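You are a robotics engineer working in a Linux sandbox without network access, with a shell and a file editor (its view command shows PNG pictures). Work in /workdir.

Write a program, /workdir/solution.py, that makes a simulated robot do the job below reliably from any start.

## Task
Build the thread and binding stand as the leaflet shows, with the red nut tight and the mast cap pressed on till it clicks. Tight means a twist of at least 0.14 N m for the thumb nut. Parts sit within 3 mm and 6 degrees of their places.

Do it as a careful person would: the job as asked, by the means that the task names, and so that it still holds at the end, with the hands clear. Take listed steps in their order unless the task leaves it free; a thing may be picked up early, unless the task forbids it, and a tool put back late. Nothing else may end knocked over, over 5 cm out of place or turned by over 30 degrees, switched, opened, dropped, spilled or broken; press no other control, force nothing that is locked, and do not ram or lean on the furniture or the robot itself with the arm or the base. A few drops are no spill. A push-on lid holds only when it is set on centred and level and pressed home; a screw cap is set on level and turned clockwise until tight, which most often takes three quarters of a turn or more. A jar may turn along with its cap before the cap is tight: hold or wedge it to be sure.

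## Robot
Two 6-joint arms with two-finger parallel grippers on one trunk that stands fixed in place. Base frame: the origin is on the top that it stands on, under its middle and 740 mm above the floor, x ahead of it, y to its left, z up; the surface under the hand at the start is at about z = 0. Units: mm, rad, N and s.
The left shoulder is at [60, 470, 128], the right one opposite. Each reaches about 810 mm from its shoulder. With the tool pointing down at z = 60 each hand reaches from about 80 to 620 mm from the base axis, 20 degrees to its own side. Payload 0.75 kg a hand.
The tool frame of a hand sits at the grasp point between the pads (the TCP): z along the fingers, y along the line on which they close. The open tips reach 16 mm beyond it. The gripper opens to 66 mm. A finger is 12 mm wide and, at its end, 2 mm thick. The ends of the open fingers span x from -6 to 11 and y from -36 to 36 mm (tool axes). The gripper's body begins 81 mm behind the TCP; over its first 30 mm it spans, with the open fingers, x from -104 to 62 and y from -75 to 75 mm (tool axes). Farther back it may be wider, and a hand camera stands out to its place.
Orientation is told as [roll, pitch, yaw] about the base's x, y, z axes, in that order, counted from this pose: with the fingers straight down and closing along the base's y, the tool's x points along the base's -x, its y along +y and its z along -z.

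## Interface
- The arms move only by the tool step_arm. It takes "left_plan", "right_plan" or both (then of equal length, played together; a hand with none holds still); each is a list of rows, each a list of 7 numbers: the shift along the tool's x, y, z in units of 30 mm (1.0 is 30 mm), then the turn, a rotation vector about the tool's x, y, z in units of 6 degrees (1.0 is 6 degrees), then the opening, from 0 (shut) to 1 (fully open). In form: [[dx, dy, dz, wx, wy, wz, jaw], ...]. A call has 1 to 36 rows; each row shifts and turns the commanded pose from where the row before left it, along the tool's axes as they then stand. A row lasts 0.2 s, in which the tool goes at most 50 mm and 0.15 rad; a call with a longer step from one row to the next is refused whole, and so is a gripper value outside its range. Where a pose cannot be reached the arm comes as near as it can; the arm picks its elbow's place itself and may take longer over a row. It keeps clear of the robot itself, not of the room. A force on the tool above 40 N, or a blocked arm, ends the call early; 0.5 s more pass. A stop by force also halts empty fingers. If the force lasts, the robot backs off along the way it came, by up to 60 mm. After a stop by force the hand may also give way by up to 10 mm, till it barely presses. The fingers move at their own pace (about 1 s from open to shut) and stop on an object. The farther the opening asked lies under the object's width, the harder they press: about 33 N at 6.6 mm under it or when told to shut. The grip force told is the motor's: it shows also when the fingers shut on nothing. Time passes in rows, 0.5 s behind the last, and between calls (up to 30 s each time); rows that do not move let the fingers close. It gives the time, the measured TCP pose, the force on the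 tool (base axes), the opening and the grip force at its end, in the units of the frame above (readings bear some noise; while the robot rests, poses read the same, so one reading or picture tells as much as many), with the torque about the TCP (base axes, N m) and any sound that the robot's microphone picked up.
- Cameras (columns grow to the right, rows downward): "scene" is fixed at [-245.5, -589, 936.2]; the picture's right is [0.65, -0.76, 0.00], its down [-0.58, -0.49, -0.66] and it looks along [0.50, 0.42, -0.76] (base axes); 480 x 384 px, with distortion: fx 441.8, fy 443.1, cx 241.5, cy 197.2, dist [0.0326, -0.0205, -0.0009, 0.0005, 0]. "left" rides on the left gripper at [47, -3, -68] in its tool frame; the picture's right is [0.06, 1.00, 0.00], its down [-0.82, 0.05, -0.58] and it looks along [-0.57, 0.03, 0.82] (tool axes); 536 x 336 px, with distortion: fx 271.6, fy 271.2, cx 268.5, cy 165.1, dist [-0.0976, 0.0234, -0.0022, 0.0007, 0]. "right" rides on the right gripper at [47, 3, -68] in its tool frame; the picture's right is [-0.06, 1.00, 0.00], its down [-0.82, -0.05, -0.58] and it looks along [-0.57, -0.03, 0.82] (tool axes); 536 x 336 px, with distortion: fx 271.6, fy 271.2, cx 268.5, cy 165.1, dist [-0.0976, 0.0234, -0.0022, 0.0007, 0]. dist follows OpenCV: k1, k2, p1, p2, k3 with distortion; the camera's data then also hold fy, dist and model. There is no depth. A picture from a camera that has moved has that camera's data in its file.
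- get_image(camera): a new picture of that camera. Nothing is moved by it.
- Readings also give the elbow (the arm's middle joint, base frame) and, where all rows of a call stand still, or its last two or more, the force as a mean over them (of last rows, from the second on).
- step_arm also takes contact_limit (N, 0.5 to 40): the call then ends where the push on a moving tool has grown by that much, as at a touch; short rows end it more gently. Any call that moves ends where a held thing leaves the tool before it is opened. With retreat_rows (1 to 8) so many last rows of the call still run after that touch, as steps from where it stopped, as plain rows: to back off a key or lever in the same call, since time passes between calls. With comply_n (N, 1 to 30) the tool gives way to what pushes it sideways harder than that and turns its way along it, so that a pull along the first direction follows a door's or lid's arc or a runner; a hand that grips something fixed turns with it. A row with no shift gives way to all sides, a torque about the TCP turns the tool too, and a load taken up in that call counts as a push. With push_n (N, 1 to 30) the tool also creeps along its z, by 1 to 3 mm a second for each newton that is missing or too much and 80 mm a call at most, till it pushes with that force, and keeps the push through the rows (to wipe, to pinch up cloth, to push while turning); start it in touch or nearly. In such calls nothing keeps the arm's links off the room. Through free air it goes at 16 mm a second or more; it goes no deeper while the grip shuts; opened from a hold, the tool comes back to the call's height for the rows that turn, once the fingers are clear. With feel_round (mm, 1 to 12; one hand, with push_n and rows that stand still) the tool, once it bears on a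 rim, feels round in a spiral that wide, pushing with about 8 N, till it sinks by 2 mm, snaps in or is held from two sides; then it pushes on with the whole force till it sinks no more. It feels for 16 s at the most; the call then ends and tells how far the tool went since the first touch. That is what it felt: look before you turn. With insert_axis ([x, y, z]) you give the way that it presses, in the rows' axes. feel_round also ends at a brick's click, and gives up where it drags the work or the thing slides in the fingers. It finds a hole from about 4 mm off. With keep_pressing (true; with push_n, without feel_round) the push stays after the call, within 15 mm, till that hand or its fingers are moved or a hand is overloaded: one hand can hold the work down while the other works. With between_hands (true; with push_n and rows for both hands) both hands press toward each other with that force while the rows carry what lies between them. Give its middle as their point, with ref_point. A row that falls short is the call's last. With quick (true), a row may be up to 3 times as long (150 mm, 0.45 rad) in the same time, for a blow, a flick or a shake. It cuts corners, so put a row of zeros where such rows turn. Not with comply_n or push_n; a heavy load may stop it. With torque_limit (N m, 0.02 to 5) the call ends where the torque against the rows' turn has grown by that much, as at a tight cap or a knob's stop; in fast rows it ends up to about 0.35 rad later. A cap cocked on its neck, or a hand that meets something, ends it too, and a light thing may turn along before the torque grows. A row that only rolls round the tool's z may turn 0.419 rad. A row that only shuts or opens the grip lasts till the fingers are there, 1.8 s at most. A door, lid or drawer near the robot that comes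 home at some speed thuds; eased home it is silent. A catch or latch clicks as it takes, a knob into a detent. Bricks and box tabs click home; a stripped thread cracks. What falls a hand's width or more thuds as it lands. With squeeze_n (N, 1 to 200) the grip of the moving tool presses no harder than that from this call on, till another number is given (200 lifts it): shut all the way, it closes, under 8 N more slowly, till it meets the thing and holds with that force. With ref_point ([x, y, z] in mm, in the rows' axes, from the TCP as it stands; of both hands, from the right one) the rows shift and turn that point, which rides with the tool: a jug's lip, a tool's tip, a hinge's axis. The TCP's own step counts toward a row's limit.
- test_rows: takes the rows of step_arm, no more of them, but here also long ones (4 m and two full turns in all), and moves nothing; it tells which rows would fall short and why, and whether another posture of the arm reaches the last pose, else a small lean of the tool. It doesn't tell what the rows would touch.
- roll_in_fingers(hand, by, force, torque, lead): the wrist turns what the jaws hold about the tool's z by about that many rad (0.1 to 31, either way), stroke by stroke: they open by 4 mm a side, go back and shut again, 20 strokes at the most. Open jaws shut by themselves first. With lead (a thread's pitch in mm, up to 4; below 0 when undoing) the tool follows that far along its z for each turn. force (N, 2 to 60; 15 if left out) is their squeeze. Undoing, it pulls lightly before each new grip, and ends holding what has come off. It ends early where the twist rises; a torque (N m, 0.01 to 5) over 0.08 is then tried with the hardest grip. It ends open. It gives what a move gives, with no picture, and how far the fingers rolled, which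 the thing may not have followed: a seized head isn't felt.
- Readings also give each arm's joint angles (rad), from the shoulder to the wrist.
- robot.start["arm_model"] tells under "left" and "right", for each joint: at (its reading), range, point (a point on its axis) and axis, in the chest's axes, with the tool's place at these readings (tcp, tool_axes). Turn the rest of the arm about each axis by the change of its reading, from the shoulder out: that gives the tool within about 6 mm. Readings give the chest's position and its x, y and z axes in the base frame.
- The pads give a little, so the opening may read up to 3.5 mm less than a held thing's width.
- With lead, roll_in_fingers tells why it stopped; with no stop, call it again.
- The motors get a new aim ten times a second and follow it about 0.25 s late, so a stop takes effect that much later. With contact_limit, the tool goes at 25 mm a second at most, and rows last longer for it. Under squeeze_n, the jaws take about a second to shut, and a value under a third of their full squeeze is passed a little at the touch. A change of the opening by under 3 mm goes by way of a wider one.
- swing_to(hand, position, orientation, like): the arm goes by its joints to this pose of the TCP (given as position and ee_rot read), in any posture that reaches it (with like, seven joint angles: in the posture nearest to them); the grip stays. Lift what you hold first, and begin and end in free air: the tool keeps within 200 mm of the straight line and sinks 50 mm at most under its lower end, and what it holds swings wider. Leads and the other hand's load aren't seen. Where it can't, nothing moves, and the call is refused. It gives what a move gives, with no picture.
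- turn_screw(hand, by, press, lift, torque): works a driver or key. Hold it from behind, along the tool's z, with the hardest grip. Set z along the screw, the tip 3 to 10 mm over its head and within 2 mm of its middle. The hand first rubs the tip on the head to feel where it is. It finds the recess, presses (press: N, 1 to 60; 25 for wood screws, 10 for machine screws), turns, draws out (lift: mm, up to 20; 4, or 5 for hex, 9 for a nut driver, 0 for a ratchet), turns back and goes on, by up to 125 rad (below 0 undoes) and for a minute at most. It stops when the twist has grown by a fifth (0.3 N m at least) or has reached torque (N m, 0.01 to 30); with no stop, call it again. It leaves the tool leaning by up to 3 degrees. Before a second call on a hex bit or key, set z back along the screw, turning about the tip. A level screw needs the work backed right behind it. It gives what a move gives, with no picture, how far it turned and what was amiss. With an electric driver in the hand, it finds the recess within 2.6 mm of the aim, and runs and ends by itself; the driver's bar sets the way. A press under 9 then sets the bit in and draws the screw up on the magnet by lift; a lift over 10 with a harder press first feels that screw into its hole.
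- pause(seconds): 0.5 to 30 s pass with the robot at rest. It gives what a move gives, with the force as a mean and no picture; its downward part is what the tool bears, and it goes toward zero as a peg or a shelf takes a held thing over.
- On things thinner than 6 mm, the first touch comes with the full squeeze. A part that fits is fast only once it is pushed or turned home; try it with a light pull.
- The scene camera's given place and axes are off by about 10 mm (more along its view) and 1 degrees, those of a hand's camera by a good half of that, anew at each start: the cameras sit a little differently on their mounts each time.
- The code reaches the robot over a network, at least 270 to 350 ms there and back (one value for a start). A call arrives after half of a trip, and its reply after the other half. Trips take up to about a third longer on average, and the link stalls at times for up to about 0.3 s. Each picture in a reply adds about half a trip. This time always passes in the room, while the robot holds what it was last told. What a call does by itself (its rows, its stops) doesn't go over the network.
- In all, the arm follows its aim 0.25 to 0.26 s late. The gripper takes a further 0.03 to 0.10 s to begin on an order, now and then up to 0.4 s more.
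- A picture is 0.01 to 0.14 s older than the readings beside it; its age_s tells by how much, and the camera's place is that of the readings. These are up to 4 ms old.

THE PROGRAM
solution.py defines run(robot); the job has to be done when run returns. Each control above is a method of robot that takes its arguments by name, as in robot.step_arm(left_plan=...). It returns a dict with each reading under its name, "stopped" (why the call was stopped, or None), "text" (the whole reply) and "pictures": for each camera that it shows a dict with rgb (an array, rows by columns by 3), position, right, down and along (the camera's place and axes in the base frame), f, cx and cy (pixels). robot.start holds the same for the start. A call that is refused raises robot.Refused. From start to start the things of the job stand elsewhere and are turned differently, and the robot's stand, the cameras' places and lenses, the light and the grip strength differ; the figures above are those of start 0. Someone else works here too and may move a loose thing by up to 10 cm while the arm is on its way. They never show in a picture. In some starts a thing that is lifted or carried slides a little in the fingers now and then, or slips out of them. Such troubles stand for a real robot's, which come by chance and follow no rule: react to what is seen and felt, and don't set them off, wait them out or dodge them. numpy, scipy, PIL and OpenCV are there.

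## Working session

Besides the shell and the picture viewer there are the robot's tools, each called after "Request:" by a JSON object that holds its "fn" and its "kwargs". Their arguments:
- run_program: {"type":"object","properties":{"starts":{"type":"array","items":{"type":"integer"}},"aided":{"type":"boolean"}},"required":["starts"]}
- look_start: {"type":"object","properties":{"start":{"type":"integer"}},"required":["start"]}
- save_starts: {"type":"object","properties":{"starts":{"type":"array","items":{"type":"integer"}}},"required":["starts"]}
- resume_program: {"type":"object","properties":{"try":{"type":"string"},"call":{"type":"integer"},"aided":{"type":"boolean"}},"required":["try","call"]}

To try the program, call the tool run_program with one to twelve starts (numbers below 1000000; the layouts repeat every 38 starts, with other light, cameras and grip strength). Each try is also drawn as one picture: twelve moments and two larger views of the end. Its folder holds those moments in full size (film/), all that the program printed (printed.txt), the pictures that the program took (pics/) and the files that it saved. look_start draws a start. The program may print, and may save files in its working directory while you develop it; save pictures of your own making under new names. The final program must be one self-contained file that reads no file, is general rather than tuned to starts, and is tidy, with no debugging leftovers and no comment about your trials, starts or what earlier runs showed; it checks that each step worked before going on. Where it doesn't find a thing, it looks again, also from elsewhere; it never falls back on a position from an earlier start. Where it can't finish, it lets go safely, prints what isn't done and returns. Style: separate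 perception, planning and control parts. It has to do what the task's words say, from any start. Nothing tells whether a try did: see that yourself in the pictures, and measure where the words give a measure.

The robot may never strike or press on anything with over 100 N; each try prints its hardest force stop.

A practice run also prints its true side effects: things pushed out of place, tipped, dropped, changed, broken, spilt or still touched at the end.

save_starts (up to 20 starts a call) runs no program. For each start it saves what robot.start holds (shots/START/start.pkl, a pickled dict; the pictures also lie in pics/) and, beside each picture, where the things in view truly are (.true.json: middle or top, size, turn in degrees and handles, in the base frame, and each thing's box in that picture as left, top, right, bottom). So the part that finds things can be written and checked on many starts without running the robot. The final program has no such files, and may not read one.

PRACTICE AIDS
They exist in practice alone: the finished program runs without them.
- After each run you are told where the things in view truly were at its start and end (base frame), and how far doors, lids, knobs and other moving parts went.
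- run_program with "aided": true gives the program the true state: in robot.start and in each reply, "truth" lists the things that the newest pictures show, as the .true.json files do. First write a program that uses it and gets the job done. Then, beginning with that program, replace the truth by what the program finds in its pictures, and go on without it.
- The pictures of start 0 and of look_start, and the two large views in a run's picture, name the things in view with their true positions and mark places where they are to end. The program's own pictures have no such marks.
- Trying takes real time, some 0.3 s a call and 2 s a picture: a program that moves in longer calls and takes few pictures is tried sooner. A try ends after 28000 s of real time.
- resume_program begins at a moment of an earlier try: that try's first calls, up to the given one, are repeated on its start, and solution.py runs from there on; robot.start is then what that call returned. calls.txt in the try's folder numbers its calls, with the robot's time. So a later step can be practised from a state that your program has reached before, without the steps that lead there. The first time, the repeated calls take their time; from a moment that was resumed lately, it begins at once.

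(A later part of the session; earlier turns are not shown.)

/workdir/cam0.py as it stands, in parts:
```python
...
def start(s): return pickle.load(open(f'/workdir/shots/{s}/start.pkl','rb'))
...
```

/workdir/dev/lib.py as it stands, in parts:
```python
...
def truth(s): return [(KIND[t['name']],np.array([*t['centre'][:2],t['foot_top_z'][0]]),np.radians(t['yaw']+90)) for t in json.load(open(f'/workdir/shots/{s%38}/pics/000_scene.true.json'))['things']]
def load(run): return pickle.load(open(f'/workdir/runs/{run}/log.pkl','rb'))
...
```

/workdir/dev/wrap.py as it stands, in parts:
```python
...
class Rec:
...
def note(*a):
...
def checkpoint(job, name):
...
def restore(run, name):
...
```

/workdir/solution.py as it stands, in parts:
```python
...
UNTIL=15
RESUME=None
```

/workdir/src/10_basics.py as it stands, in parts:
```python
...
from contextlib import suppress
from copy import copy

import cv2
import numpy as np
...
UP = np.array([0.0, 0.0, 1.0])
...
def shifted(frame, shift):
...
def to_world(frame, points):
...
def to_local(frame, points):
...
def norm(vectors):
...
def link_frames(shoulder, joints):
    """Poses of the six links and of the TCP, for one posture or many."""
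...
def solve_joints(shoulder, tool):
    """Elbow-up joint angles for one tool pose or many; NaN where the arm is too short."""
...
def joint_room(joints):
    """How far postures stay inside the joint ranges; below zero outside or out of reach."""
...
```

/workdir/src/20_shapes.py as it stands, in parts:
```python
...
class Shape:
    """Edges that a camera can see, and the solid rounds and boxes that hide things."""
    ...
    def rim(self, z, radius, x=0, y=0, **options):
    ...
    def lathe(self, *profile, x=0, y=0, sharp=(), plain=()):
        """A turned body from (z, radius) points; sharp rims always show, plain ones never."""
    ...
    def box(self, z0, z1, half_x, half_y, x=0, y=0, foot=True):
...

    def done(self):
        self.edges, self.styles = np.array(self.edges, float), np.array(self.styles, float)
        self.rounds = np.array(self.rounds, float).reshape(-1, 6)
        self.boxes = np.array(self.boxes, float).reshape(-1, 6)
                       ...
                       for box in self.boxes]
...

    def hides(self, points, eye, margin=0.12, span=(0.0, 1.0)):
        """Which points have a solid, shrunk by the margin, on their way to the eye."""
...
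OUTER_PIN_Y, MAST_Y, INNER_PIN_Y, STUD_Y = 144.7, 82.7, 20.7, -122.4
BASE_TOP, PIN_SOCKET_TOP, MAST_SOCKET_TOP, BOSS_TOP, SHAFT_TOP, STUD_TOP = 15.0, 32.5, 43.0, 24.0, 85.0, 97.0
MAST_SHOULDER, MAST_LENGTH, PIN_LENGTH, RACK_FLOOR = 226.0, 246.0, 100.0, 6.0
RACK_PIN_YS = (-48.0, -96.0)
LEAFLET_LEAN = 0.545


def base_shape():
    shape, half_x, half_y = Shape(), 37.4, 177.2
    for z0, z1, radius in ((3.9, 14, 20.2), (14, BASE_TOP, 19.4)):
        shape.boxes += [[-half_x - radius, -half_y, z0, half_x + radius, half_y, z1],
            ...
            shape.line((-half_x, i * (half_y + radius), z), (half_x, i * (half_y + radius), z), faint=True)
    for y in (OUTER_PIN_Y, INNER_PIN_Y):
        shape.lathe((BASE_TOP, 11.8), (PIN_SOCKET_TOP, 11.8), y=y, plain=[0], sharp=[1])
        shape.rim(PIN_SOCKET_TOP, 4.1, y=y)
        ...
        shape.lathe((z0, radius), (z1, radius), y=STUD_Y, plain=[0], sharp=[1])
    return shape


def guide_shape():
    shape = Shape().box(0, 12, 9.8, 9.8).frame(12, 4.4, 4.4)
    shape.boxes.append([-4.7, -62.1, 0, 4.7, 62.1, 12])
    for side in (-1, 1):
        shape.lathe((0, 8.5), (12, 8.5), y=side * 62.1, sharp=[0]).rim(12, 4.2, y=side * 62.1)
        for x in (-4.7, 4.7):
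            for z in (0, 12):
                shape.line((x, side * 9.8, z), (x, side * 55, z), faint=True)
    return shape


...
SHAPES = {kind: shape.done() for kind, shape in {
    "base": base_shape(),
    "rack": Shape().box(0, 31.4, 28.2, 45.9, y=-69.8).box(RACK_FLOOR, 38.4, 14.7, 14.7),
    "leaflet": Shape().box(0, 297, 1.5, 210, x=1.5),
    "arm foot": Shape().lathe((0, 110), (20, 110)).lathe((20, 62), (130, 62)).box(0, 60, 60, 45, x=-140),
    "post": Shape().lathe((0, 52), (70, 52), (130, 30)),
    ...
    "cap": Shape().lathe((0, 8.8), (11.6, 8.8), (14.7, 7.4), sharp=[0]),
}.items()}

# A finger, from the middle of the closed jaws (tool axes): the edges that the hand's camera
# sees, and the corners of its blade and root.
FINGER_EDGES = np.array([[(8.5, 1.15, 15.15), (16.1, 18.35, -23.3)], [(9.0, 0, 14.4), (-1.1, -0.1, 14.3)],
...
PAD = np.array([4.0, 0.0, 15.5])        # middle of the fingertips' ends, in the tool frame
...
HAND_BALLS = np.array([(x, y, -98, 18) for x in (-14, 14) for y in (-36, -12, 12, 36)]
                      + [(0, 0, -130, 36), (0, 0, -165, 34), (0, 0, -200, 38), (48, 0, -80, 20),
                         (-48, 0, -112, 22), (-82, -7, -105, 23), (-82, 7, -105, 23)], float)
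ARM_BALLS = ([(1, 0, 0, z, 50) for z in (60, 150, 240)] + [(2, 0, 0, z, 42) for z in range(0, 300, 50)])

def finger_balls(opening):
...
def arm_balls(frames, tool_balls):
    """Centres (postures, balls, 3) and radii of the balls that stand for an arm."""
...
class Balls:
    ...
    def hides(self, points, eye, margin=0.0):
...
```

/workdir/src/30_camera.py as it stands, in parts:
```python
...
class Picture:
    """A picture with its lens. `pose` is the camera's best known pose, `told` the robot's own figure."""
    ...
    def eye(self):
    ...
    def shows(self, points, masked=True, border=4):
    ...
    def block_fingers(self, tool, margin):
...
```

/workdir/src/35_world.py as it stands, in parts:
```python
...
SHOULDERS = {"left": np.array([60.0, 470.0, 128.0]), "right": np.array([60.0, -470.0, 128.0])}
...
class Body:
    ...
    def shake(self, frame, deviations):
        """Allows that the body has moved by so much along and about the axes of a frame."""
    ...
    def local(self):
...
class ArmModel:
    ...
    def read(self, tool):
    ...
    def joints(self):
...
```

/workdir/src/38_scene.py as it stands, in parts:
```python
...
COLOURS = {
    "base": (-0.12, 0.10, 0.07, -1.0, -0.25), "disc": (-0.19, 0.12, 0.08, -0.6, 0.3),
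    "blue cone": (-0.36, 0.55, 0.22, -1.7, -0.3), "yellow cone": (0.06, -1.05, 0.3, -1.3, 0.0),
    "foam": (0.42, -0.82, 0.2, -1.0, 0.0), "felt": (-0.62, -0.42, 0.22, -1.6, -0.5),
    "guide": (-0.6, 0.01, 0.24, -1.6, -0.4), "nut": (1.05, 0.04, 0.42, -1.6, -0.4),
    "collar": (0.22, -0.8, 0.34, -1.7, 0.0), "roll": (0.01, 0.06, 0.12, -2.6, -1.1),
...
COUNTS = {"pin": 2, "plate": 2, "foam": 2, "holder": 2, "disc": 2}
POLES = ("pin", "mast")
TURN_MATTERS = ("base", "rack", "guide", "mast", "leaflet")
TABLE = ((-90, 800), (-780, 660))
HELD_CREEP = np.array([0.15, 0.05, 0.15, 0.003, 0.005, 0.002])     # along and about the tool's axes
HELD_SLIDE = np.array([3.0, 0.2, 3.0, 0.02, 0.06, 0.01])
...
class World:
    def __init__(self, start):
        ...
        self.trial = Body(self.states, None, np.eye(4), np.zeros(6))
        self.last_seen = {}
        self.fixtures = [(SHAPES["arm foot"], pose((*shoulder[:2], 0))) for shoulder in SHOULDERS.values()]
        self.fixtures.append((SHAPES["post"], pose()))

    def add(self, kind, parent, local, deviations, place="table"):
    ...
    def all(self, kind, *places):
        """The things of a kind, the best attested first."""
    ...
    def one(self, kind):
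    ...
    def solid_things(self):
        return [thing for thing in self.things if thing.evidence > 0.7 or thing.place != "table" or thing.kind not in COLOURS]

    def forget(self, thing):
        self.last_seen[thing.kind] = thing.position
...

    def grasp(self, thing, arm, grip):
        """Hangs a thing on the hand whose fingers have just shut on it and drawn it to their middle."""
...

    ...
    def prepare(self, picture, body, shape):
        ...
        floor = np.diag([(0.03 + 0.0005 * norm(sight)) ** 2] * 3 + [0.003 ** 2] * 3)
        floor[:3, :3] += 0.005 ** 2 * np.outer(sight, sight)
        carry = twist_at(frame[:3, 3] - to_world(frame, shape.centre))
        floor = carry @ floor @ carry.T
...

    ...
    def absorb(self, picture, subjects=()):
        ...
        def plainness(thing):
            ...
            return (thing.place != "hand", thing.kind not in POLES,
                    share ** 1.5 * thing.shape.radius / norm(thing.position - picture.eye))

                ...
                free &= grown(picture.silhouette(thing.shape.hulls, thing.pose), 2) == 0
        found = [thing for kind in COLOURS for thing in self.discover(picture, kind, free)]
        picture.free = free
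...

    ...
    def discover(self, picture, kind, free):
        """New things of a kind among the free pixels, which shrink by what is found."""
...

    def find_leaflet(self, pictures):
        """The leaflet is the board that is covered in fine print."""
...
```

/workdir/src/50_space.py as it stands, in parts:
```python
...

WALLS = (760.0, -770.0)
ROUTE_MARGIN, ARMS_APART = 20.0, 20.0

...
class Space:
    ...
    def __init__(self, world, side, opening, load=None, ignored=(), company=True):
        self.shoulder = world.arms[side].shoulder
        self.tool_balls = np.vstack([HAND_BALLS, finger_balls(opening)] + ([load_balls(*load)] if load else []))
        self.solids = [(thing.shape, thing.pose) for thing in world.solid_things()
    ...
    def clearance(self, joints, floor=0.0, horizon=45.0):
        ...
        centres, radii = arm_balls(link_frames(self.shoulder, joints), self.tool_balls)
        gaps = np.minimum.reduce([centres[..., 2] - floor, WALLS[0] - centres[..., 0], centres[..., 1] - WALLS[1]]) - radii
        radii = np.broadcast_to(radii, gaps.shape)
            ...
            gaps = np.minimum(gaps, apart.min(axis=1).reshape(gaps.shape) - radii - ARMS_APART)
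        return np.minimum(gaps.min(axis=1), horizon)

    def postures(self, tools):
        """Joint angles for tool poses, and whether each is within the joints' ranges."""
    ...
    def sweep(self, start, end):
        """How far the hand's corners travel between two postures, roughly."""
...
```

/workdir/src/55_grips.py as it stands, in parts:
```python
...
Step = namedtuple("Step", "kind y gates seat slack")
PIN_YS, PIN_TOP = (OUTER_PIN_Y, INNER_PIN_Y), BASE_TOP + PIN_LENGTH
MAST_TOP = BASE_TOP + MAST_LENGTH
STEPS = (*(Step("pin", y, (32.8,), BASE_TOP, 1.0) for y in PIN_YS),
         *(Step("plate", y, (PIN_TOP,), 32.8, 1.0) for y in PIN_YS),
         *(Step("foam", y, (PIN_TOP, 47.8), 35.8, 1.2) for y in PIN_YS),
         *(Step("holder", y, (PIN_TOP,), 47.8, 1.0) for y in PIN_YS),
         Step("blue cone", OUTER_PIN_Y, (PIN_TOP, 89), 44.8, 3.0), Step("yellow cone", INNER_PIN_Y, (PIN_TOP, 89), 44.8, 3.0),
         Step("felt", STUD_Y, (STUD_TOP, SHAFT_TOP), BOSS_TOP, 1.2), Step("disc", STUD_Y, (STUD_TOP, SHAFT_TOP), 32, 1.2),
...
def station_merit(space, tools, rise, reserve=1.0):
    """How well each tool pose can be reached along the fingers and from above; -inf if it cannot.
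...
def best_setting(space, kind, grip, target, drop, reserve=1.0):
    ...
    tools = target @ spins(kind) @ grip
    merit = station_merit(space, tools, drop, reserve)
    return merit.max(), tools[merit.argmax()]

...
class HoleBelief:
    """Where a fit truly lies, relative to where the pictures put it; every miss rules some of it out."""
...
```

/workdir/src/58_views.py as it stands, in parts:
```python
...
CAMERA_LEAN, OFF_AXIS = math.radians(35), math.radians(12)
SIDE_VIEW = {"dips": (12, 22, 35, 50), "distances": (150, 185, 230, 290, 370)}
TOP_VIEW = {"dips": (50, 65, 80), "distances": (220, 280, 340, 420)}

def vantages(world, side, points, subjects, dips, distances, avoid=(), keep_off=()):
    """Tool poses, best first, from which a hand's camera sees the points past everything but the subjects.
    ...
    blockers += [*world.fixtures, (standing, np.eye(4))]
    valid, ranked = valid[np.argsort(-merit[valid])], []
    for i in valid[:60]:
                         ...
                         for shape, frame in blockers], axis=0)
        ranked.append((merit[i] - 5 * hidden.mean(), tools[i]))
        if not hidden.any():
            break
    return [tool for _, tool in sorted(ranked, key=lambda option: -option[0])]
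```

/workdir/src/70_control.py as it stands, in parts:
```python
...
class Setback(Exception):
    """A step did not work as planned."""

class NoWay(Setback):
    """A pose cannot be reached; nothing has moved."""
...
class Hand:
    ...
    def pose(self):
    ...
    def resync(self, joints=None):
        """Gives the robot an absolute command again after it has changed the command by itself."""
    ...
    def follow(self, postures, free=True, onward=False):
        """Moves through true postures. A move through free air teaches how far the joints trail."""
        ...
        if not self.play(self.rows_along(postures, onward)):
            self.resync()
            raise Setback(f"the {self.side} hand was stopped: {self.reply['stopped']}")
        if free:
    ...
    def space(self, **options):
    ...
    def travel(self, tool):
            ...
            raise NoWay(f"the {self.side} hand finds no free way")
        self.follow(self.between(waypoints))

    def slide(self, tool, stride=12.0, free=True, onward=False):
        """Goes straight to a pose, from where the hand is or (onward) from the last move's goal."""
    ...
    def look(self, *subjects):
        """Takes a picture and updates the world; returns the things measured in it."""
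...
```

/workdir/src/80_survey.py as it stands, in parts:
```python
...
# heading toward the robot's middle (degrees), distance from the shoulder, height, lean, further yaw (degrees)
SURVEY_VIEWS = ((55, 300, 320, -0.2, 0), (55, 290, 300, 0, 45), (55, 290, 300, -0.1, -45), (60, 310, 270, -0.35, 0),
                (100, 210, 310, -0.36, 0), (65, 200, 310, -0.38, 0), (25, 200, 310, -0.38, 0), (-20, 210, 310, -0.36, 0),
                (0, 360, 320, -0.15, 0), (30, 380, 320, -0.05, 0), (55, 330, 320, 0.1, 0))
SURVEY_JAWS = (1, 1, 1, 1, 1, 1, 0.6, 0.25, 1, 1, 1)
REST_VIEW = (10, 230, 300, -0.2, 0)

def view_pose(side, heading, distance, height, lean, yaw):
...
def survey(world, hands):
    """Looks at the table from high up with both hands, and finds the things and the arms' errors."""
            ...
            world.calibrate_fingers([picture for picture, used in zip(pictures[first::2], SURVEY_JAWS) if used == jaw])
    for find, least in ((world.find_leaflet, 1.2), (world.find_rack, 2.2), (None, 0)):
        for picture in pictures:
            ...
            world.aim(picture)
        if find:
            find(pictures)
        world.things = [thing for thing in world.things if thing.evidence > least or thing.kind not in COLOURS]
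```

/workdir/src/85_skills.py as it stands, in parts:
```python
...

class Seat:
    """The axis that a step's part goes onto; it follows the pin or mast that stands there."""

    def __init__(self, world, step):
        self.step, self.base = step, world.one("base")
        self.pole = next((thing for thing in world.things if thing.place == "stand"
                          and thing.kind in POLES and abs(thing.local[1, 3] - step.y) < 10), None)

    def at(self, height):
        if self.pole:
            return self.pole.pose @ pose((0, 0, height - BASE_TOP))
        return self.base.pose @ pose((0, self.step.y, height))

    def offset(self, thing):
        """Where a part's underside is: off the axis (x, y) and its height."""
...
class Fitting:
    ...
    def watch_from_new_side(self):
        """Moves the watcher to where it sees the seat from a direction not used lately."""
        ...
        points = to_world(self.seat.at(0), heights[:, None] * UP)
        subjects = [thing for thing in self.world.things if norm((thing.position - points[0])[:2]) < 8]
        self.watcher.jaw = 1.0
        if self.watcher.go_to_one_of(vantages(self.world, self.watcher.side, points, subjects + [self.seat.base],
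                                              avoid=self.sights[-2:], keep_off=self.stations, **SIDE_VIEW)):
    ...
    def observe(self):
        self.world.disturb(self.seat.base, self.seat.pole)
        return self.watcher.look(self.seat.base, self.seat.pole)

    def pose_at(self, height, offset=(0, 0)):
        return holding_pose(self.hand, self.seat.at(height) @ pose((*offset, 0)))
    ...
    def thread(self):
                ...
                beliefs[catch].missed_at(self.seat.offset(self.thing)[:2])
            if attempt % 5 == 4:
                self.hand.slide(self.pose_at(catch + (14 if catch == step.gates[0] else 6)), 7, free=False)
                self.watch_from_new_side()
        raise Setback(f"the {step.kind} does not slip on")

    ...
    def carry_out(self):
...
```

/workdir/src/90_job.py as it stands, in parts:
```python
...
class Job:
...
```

View /workdir/v/a.png

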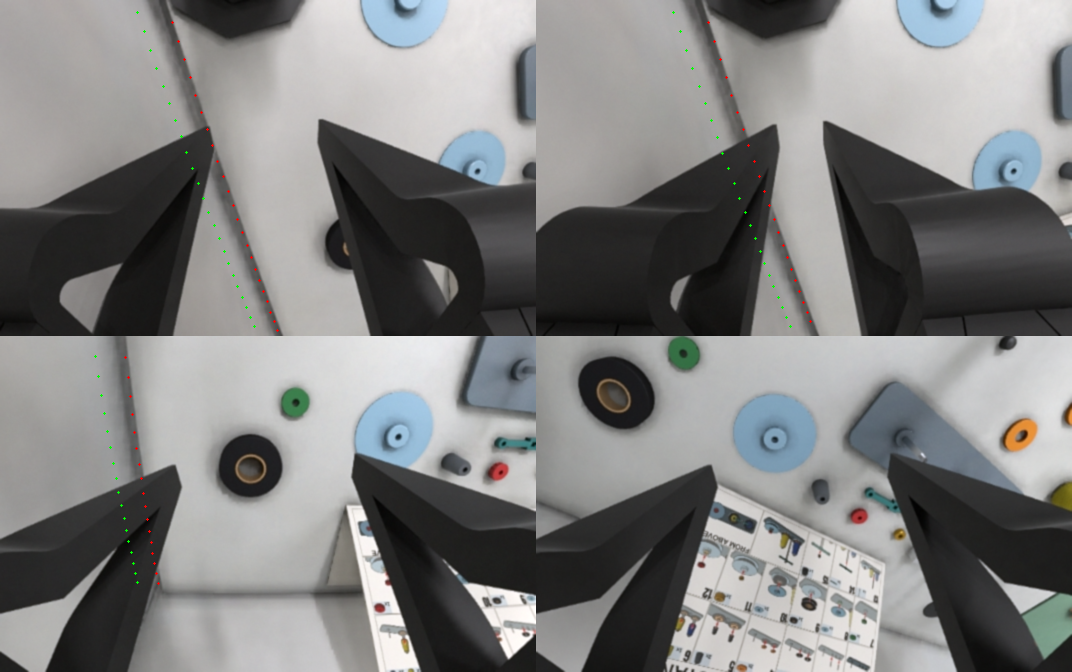

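```bash
cd /workdir && cat > /tmp/a.py <<'E'
exec(open('/workdir/dev/lib.py').read())
st=pickle.load(open('shots/0/start.pkl','rb')); w=World(st)
def pics(views,jaws):
    out=[]
    for side in SHOULDERS:
        for v,j in zip(views,jaws):
            p=Picture(side,st['pictures'][side],66*j); T=view_pose(side,*v); p.told=p.pose=T@w.arms[side].mount; p.block_fingers(T,4); out.append(p)
    return out
def cover(views,jaws):
    P=pics(views,jaws); res=[]
    for s in range(38):
        for k,pos,yaw in truth(s):
            if k in POLES: continue
            pts=to_world(pose(pos),np.vstack(SHAPES[k].hulls))
            res.append((sum(p.shows(pts).mean()>0.85 and norm(pos-p.eye)<600 for p in P),s,k,pos[:2].round().tolist()))
    res.sort(); print([r for r in res[:14]]); print(np.bincount([r[0] for r in res])[:6])
    Q=[solve_joints(SHOULDERS['right'],view_pose('right',*v)) for v in views]
    for a,b in zip(Q,Q[1:]):
        F=link_frames(SHOULDERS['right'],np.linspace(a,b,10)); c,r=arm_balls(F,np.vstack([HAND_BALLS,finger_balls(66)]))
        print(int((c[:,len(ARM_BALLS):,1]-r[len(ARM_BALLS):]).min()),int(min(to_world(f[1],(0,0,300))[1] for f in F)),end=' | ')
    print()
cover(SURVEY_VIEWS,SURVEY_JAWS)
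V=list(SURVEY_VIEWS); V[7]=(0,205,310,-0.4,0); V[4]=(100,222,310,-0.36,0); V[5]=(65,212,310,-0.38,0); cover(V,SURVEY_JAWS)
V[7]=(3,205,310,-0.4,-25); cover(V,SURVEY_JAWS)
V[8]=(3,360,320,-0.15,-25); cover(V,SURVEY_JAWS)
E
python /tmp/a.py
```

```text
[(np.int64(0), 5, 'disc', [328.0, -411.0]), (np.int64(0), 5, 'roll', [509.0, -595.0]), (np.int64(0), 6, 'disc', [346.0, -390.0]), (np.int64(0), 14, 'yellow cone', [367.0, 483.0]), (np.int64(0), 24, 'disc', [331.0, -407.0]), (np.int64(0), 28, 'roll', [512.0, -590.0]), (np.int64(0), 29, 'disc', [339.0, -408.0]), (np.int64(1), 0, 'roll', [283.0, -488.0]), (np.int64(1), 0, 'yellow cone', [412.0, 426.0]), (np.int64(1), 1, 'plate', [358.0, 431.0]), (np.int64(1), 1, 'roll', [368.0, -579.0]), (np.int64(1), 2, 'yellow cone', [507.0, 526.0]), (np.int64(1), 3, 'collar', [491.0, -574.0]), (np.int64(1), 3, 'disc', [485.0, -465.0])]
[ 7 40 74 72 94 60]
-299 -519 | -306 -519 | -306 -507 | -299 -539 | -322 -543 | -446 -539 | -625 -502 | -625 -471 | -545 -470 | -349 -499 | 
[(np.int64(0), 5, 'roll', [509.0, -595.0]), (np.int64(0), 6, 'disc', [346.0, -390.0]), (np.int64(0), 24, 'disc', [331.0, -407.0]), (np.int64(0), 28, 'roll', [512.0, -590.0]), (np.int64(0), 29, 'disc', [339.0, -408.0]), (np.int64(1), 0, 'roll', [283.0, -488.0]), (np.int64(1), 0, 'yellow cone', [412.0, 426.0]), (np.int64(1), 1, 'plate', [358.0, 431.0]), (np.int64(1), 1, 'roll', [368.0, -579.0]), (np.int64(1), 2, 'yellow cone', [507.0, 526.0]), (np.int64(1), 3, 'collar', [491.0, -574.0]), (np.int64(1), 3, 'disc', [485.0, -465.0]), (np.int64(1), 3, 'roll', [329.0, -660.0]), (np.int64(1), 4, 'roll', [303.0, -568.0])]
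[ 5 43 76 80 83 48]
-299 -519 | -306 -519 | -306 -507 | -287 -528 | -311 -531 | -446 -529 | -545 -502 | -545 -470 | -545 -470 | -349 -499 | 
[(np.int64(0), 6, 'disc', [346.0, -390.0]), (np.int64(0), 14, 'yellow cone', [367.0, 483.0]), (np.int64(0), 24, 'disc', [331.0, -407.0]), (np.int64(0), 29, 'disc', [339.0, -408.0]), (np.int64(1), 0, 'roll', [283.0, -488.0]), (np.int64(1), 0, 'yellow cone', [412.0, 426.0]), (np.int64(1), 1, 'plate', [358.0, 431.0]), (np.int64(1), 1, 'roll', [368.0, -579.0]), (np.int64(1), 2, 'yellow cone', [507.0, 526.0]), (np.int64(1), 3, 'disc', [485.0, -465.0]), (np.int64(1), 3, 'roll', [329.0, -660.0]), (np.int64(1), 4, 'roll', [303.0, -568.0]), (np.int64(1), 5, 'disc', [328.0, -411.0]), (np.int64(1), 5, 'roll', [509.0, -595.0])]
[ 4 41 87 70 89 55]
-299 -519 | -306 -519 | -306 -507 | -287 -528 | -311 -531 | -446 -529 | -544 -502 | -547 -470 | -545 -470 | -349 -499 | 
[(np.int64(0), 6, 'disc', [346.0, -390.0]), (np.int64(0), 22, 'roll', [411.0, -599.0]), (np.int64(0), 24, 'disc', [331.0, -407.0]), (np.int64(0), 28, 'yellow cone', [562.0, 382.0]), (np.int64(0), 29, 'disc', [339.0, -408.0]), (np.int64(1), 0, 'roll', [283.0, -488.0]), (np.int64(1), 0, 'yellow cone', [412.0, 426.0]), (np.int64(1), 1, 'plate', [358.0, 431.0]), (np.int64(1), 2, 'yellow cone', [507.0, 526.0]), (np.int64(1), 3, 'disc', [485.0, -465.0]), (np.int64(1), 3, 'felt', [456.0, -705.0]), (np.int64(1), 4, 'roll', [303.0, -568.0]), (np.int64(1), 5, 'disc', [328.0, -411.0]), (np.int64(1), 8, 'roll', [305.0, -544.0])]
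[ 5 34 85 83 67 78]
-299 -519 | -306 -519 | -306 -507 | -287 -528 | -311 -531 | -446 -529 | -544 -502 | -544 -470 | -529 -469 | -349 -499 | 
```

```bash
cd /workdir && cat > /tmp/b.py <<'E'
exec(open('/tmp/a.py').read().split('cover(SURVEY_VIEWS')[0])
import itertools
rng=np.random.default_rng(0)
TH=[(k,pos+np.r_[rng.normal(0,25,2),0]*i) for s in range(38) for k,pos,yaw in truth(s) if k not in POLES for i in (0,1)]
PTS=[to_world(pose(pos),np.vstack(SHAPES[k].hulls)[::3]) for k,pos in TH]; idx=np.cumsum([0]+[len(p) for p in PTS]); ALL=np.vstack(PTS); POS=np.array([p for k,p in TH])
base={s:Picture(s,st['pictures'][s],66) for s in SHOULDERS}
def cnt(v,j):
    n=0
    for side in SHOULDERS:
        p=base[side]; p.opening=66*j; T=view_pose(side,*v); p.pose=T@w.arms[side].mount; p.blocked[:]=0; p.block_fingers(T,4)
        sh=np.add.reduceat(p.shows(ALL),idx[:-1])/np.diff(idx); n=n+((sh>0.85)&(norm(POS-p.eye)<600))
    return n
def ok(v):
    q=solve_joints(SHOULDERS['right'],view_pose('right',*v))
    if joint_room(q)<0.08: return False
    F=link_frames(SHOULDERS['right'],q); c,r=arm_balls(F,np.vstack([HAND_BALLS,finger_balls(66)]))
    return (c[:,len(ARM_BALLS):,1]-r[len(ARM_BALLS):]).min()>-552 and to_world(F[1],(0,0,300))[1]>-532 and (c[...,0]+r).max()<520
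V=list(SURVEY_VIEWS); V[4]=(100,222,310,-0.36,0); V[5]=(65,212,310,-0.38,0)
keep=[0,1,2,3,4,5,6,10]; n=sum(cnt(V[i],SURVEY_JAWS[i]) for i in keep)
C=[(h,d,320,l,y) for h in (3,12,22,35) for d in (220,290,350,410) for l in (-0.4,-0.2,0,0.2) for y in (-40,-20,0,30)]; C=[v for v in C if ok(v)]
N={(v,j):cnt(v,j) for v in C for j in (1,0.25)}
sel=[]
score=lambda n:(0.3**n).sum()
for j in (0.25,1,1,1): 
    b=min((k for k in N if k[1]==j),key=lambda k:score(n+N[k])); sel.append(b); n=n+N[b]
for it in range(2):
  for i in range(4):
    n=n-N[sel[i]]; b=min((k for k in N if k[1]==sel[i][1]),key=lambda k:score(n+N[k])); sel[i]=b; n=n+N[b]
print(sel,np.bincount(n)[:6]); print([(TH[i][0],POS[i][:2].round().tolist()) for i in np.argsort(n)[:12]])
E
python /tmp/b.py
```

```text
[((35, 350, 320, 0.2, -40), 0.25), ((12, 220, 320, -0.2, -40), 1), ((3, 220, 320, -0.2, 30), 1), ((35, 290, 320, -0.2, -40), 1)] [  1  14  95  87 137 148]
[('blue cone', [110.0, 370.0]), ('foam', [98.0, 359.0]), ('roll', [106.0, -351.0]), ('yellow cone', [574.0, 138.0]), ('felt', [611.0, -609.0]), ('felt', [643.0, -597.0]), ('plate', [44.0, 345.0]), ('roll', [113.0, -344.0]), ('felt', [164.0, -436.0]), ('blue cone', [158.0, 422.0]), ('disc', [217.0, -419.0]), ('blue cone', [97.0, 354.0])]
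```

```bash
cd /workdir && cat > /tmp/ed.py <<'E'
import re
def sub(f,a,b,n=1):
    p='/workdir/src/'+f; s=open(p).read(); assert s.count(a)>=1,(f,a); assert n==0 or s.count(a)==n,(f,a,s.count(a)); open(p,'w').write(s.replace(a,b))
def between(f,a,b,new):
    p='/workdir/src/'+f; s=open(p).read(); i=s.index(a); j=s.index(b,i) if b else len(s); open(p,'w').write(s[:i]+new+s[j:])
E
cp /tmp/ed.py dev/edit.py; cat > /tmp/e.py <<'E'
exec(open('/workdir/dev/edit.py').read())
f='20_shapes.py'
sub(f,'''    def done(self):
''','''    def join(self, other, x, y, z):
        self.edges += list(other.edges + (x, y, z, 0) * 2)
        self.styles += list(other.styles)
        self.rounds += list(other.rounds + (x, y, z, 0, z, 0))
        self.boxes += list(other.boxes + (x, y, z) * 2)
        return self

    def done(self):
''')
sub(f,'''LEAFLET_LEAN = 0.545


def base_shape():''','''LEAFLET_LEAN = 0.545
FITTINGS = (("socket", OUTER_PIN_Y), ("socket", INNER_PIN_Y), ("mast socket", MAST_Y), ("stud", STUD_Y))


def deck_shape():
    """The base without its fittings."""''')
between(f,'''    for y in (OUTER_PIN_Y, INNER_PIN_Y):
        shape.lathe''','def guide_shape','''    return shape


def stud_shape():
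    shape = Shape()
    for z0, z1, radius in ((BASE_TOP, BOSS_TOP, 14.8), (BOSS_TOP, SHAFT_TOP, 5), (SHAFT_TOP, STUD_TOP, 4)):
        shape.lathe((z0 - BASE_TOP, radius), (z1 - BASE_TOP, radius), plain=[0], sharp=[1])
    return shape


''')
sub(f,'''    "base": base_shape(),
''','''    "deck": deck_shape(),
    "socket": Shape().lathe((0, 11.8), (17.5, 11.8), plain=[0], sharp=[1]).rim(17.5, 4.1),
    "mast socket": Shape().box(0, 28, 10.9, 10.9).frame(28, 6.4, 6.4),
    "stud": stud_shape(),
''')
sub(f,'''}.items()}
''','''}.items()}
SHAPES["base"] = reduce(lambda shape, fitting: shape.join(SHAPES[fitting[0]], 0, fitting[1], BASE_TOP),
                        FITTINGS, deck_shape()).done()
''')
sub(f,'BASE_TOP, PIN_SOCKET_TOP, MAST_SOCKET_TOP, BOSS_TOP, SHAFT_TOP, STUD_TOP = 15.0, 32.5, 43.0,','BASE_TOP, PIN_SOCKET_TOP, MAST_SOCKET_TOP, BOSS_TOP, SHAFT_TOP, STUD_TOP = 15.0, 32.8, 43.0,')
sub(f,'[(1, 0, 0, z, 50) for z in (60, 150, 240)]','[(1, 0, 0, z, 44) for z in range(60, 301, 60)]')
sub('10_basics.py','from copy import copy\n','from copy import copy\nfrom functools import reduce\n')

f='38_scene.py'
sub(f,'''TABLE = ((-90, 800), (-780, 660))
''','''TABLE = ((-90, 820), (-860, 660))
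NEAREST_WALLS = (680.0, -580.0)         # x of the wall ahead and y of the wall on the right, till they are seen
''')
sub(f,'''        self.last_seen = {}
''','''        self.last_seen, self.walls, self.bumps = {}, list(NEAREST_WALLS), {side: [] for side in SHOULDERS}
''')
sub(f,'''    def grasp(self''','''    def detail_base(self, base):
        """From now on the sockets and the stud are measured each by itself."""
        base.shape, base.place = SHAPES["deck"], "stand"
        for kind, y in FITTINGS:
            self.add(kind, base, pose((0, y, BASE_TOP)), [0.25, 0.25, 0.1, 0.002, 0.002, 0.002], "stand")

    def grasp(self''')
sub(f,'''        floor[:3, :3] += 0.005 ** 2 * np.outer(sight, sight)
''','''        floor[:3, :3] += 0.005 ** 2 * np.outer(sight, sight) + (shape is SHAPES["deck"]) * 0.6 ** 2 * np.eye(3)
''')
sub(f,'''                    share ** 1.5 * thing.shape.radius / norm(thing.position - picture.eye))''',
'''                    share ** 1.5 * min(thing.shape.radius / norm(thing.position - picture.eye), 0.1))''')
sub(f,'''        found = [thing for kind in COLOURS for thing in self.discover(picture, kind, free)]''',
'''        found = [thing for kind in COLOURS if len(self.all(kind, "stand", "hand")) < COUNTS.get(kind, 1)
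                 for thing in self.discover(picture, kind, free)]''')
sub(f,'''    def find_leaflet(self''','''    def find_walls(self, pictures):
        """A wall shows by the dark line along its foot."""
        merit_of = {}
        for picture in pictures:
            ridge = cv2.morphologyEx(np.maximum(picture.shades[..., 2], -0.6), cv2.MORPH_BLACKHAT, np.ones((21, 21), np.uint8))
            merit_of[picture] = np.clip(ridge * 10 - 0.5, -0.5, 1) * picture.free
        for axis, span in enumerate(((-600, 600), (0, 700))):
            outward = np.sign(NEAREST_WALLS[axis])
            places = NEAREST_WALLS[axis] + outward * np.arange(-30, 300, 4)
            line = np.outer(np.linspace(*span, 40), np.eye(3)[1 - axis])
            votes = self.votes(pictures, merit_of, line, pose(np.outer(places, np.eye(3)[axis])))
            if votes.max() > 0.6:
                self.walls[axis] = places[votes.argmax()] + outward * 6

    def find_leaflet(self''')

f='50_space.py'
sub(f,'WALLS = (760.0, -770.0)\n','')
sub(f,'        self.shoulder = world.arms[side].shoulder\n','        self.shoulder, self.walls, self.bumps = world.arms[side].shoulder, world.walls, world.bumps[side]\n')
sub(f,'WALLS[0] - centres[..., 0], centres[..., 1] - WALLS[1]','self.walls[0] - centres[..., 0], centres[..., 1] - self.walls[1]')
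sub(f,'''        return np.minimum(gaps.min(axis=1), horizon)''','''        bumps = [self.sweep(bump, joints.reshape(-1, 6)) / 2 - 10 for bump in self.bumps]
        return np.min([np.minimum(gaps.min(axis=1), horizon), *bumps], axis=0)''')

f='55_grips.py'
sub(f,'Step("pin", y, (32.8,)','Step("pin", y, (PIN_SOCKET_TOP,)')
sub(f,'(PIN_TOP,), 32.8, 1.0)','(PIN_TOP,), PIN_SOCKET_TOP, 1.0)')
sub(f,'''    merit = station_merit(space, tools, drop, reserve)
''','''    merit = station_merit(space, shifted(tools, 3 * UP), drop, reserve)
''')

f='58_views.py'
sub(f,'(12, 22, 35, 50)','(18, 28, 40, 52)')
sub(f,'''    valid, ranked = valid''','''    clutter = [(shape, frame) for shape, frame in blockers if shape.high[2] > 60 and shape is not SHAPES["leaflet"]] if subjects else []
    valid, ranked = valid''')
sub(f,'''        ranked.append((merit[i] - 5 * hidden.mean(), tools[i]))
        if not hidden.any():
            break
''','''        backed_by = np.any([0 * hidden] + [shape.hides(to_local(frame, points), to_local(frame, eyes[i]), -8, (-3.0, 0.0))
                                           for shape, frame in clutter], axis=0)
        ranked.append((merit[i] - 5 * hidden.mean() - 1.2 * backed_by.mean(), tools[i]))
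        if merit[i] <= max(option[0] for option in ranked):
            break
''')
sub(f,'''    clutter = [(shape, frame) for shape, frame in blockers if shape.high[2] > 60 and shape is not SHAPES["leaflet"]] if subjects else []
''','''    clutter = [(shape, frame) for shape, frame in blockers[:-1] if subjects and shape.high[2] > 60]
''')

f='70_control.py'
sub(f,'''            self.resync()
            raise Setback(f"the {self.side} hand was stopped: {self.reply['stopped']}")''','''            reason = self.reply["stopped"]
            self.resync()
            raise Stopped(f"the {self.side} hand was {reason}")''')
sub(f,'''class NoWay(Setback):''','''class Stopped(Setback):
    """The robot ended a move early."""


class NoWay(Setback):''')
sub(f,'''        self.follow(self.between(waypoints))
''','''        postures = self.between(waypoints)
        try:
            self.follow(postures)
        except Stopped:
            reached = space.sweep(self.model.joints, np.array(postures)).argmin()
            if self.reply_blocked:
                self.world.bumps[self.side].append(postures[min(reached + 1, len(postures) - 1)])
            raise
'''.replace('''            if self.reply_blocked:
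    ''',''))

f='80_survey.py'
between(f,'SURVEY_VIEWS =','REST_VIEW','''SURVEY_VIEWS = ((55, 300, 320, -0.2, 0), (55, 290, 300, 0, 45), (55, 290, 300, -0.1, -45), (60, 310, 270, -0.35, 0),
                (100, 222, 310, -0.36, 0), (65, 212, 310, -0.38, 0), (25, 200, 310, -0.38, 0), (3, 220, 320, -0.2, 30),
                (12, 220, 320, -0.2, -40), (35, 290, 320, -0.2, -40), (35, 350, 320, 0.2, -40), (55, 330, 320, 0.1, 0))
SURVEY_JAWS = (1, 1, 1, 1, 1, 1, 0.6, 1, 1, 1, 0.25, 1)
''')
sub(f,'(None, 0)):','(world.find_walls, 0)):')
sub(f,'''        if find:
            find(pictures)
''','''        find(pictures)
''')
sub(f,'''thing.kind not in COLOURS]
''','''thing.kind not in COLOURS]
    world.detail_base(world.one("base"))
''')

f='85_skills.py'
between(f,'class Seat:','    def offset(self','''class Seat:
    """The upright axis that a step's part goes onto: that of a socket, the stud, or the pole that stands there."""

    def __init__(self, world, step):
        self.step, self.base = step, world.one("base")
        self.stack = [thing for thing in world.things if thing.parent is self.base and abs(thing.local[1, 3] - step.y) < 10]
        self.pole = next((thing for thing in self.stack if thing.kind in POLES), None)
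        self.axis = self.pole or next(thing for thing in self.stack if thing.kind in dict(FITTINGS))

    def at(self, height):
        return self.axis.pose @ pose((0, 0, height - BASE_TOP))

''')
sub(f,'''        subjects = [thing for thing in self.world.things if norm((thing.position - points[0])[:2]) < 8]
''','''        subjects = [self.thing, self.seat.base, *self.seat.stack]
''')
sub(f,'subjects + [self.seat.base],','subjects,')
sub(f,'self.watcher.look(self.seat.base, self.seat.pole)','self.watcher.look(self.seat.axis)')
between(f,'''            if attempt % 5 == 4:''','''        raise Setback(f"the {step.kind} does not''','''            if attempt % 6 == 3:
                self.hand.slide(self.pose_at(catch + (14 if catch == step.gates[0] else 6)), 7, free=False)
                self.measure_afresh()
                beliefs = {gate: HoleBelief(step.slack) for gate in step.gates}
''')
sub(f,'''    def pose_at(self''','''    def measure_afresh(self):
        """Doubts what the pictures have told so far, and looks from two more sides."""
        self.seat.base.shake(self.seat.at(0), [1.5, 1.5, 0, 0, 0, 0.003])
        self.seat.axis.shake(self.seat.at(BASE_TOP), [0.2, 0.2, 0, 0, 0, 0] + bool(self.seat.pole) * np.array([0, 0, 0, 0.008, 0.008, 0]))
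        self.thing.shake(self.hand.pose @ pose(PAD), [1, 1, 1, 0.01, 0.02, 0.01])
        for _ in range(2):
            self.watch_from_new_side()

    def pose_at(self''')
E
python /tmp/e.py && cat > exp/e8.py <<'E'
def which(robot):
    k=np.r_[robot.start['left_position'],robot.start['right_position']]
    return min(range(38),key=lambda s:(lambda d:norm(np.r_[d['left_position'],d['right_position']]-k))(pickle.load(open(f'/workdir/shots/{s}/start.pkl','rb'))))
def run(robot):
    robot=Rec(robot)
    try:
        if RESUME: job=restore(*RESUME)
        else:
            job=Job(robot); job.start=which(robot); survey(job.world,list(job.hands.values())); checkpoint(job,'0'); note('start',job.start,job.world.walls,[(k,[round(t.evidence,1) for t in job.world.all(k)]) for k in SHAPES if job.world.all(k)])
        for i in UNTIL[job.start]:
            if i<job.done: continue
            note('=====',i,STEPS[i].kind); job.carry_out(STEPS[i]); job.done=i+1; checkpoint(job,str(job.done))
    except Exception as e: note('CRASH',traceback.format_exc()); print('crash',repr(e)[:100])
E
./mk.sh e8 "{0:range(10),3:range(10),13:range(10,15),5:range(10,15),9:range(10,15),1:range(16,19),4:range(16,19),7:range(16,19)}"; sed -n 1,12p src/58_views.py >/dev/null; grep -n "except Stopped" -A5 src/70_control.py
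```

```text
129:        except Stopped:
130-            reached = space.sweep(self.model.joints, np.array(postures)).argmin()
131-            self.world.bumps[self.side].append(postures[min(reached + 1, len(postures) - 1)])
132-            raise
133-
134-    def slide(self, tool, stride=12.0, free=True, onward=False):
```

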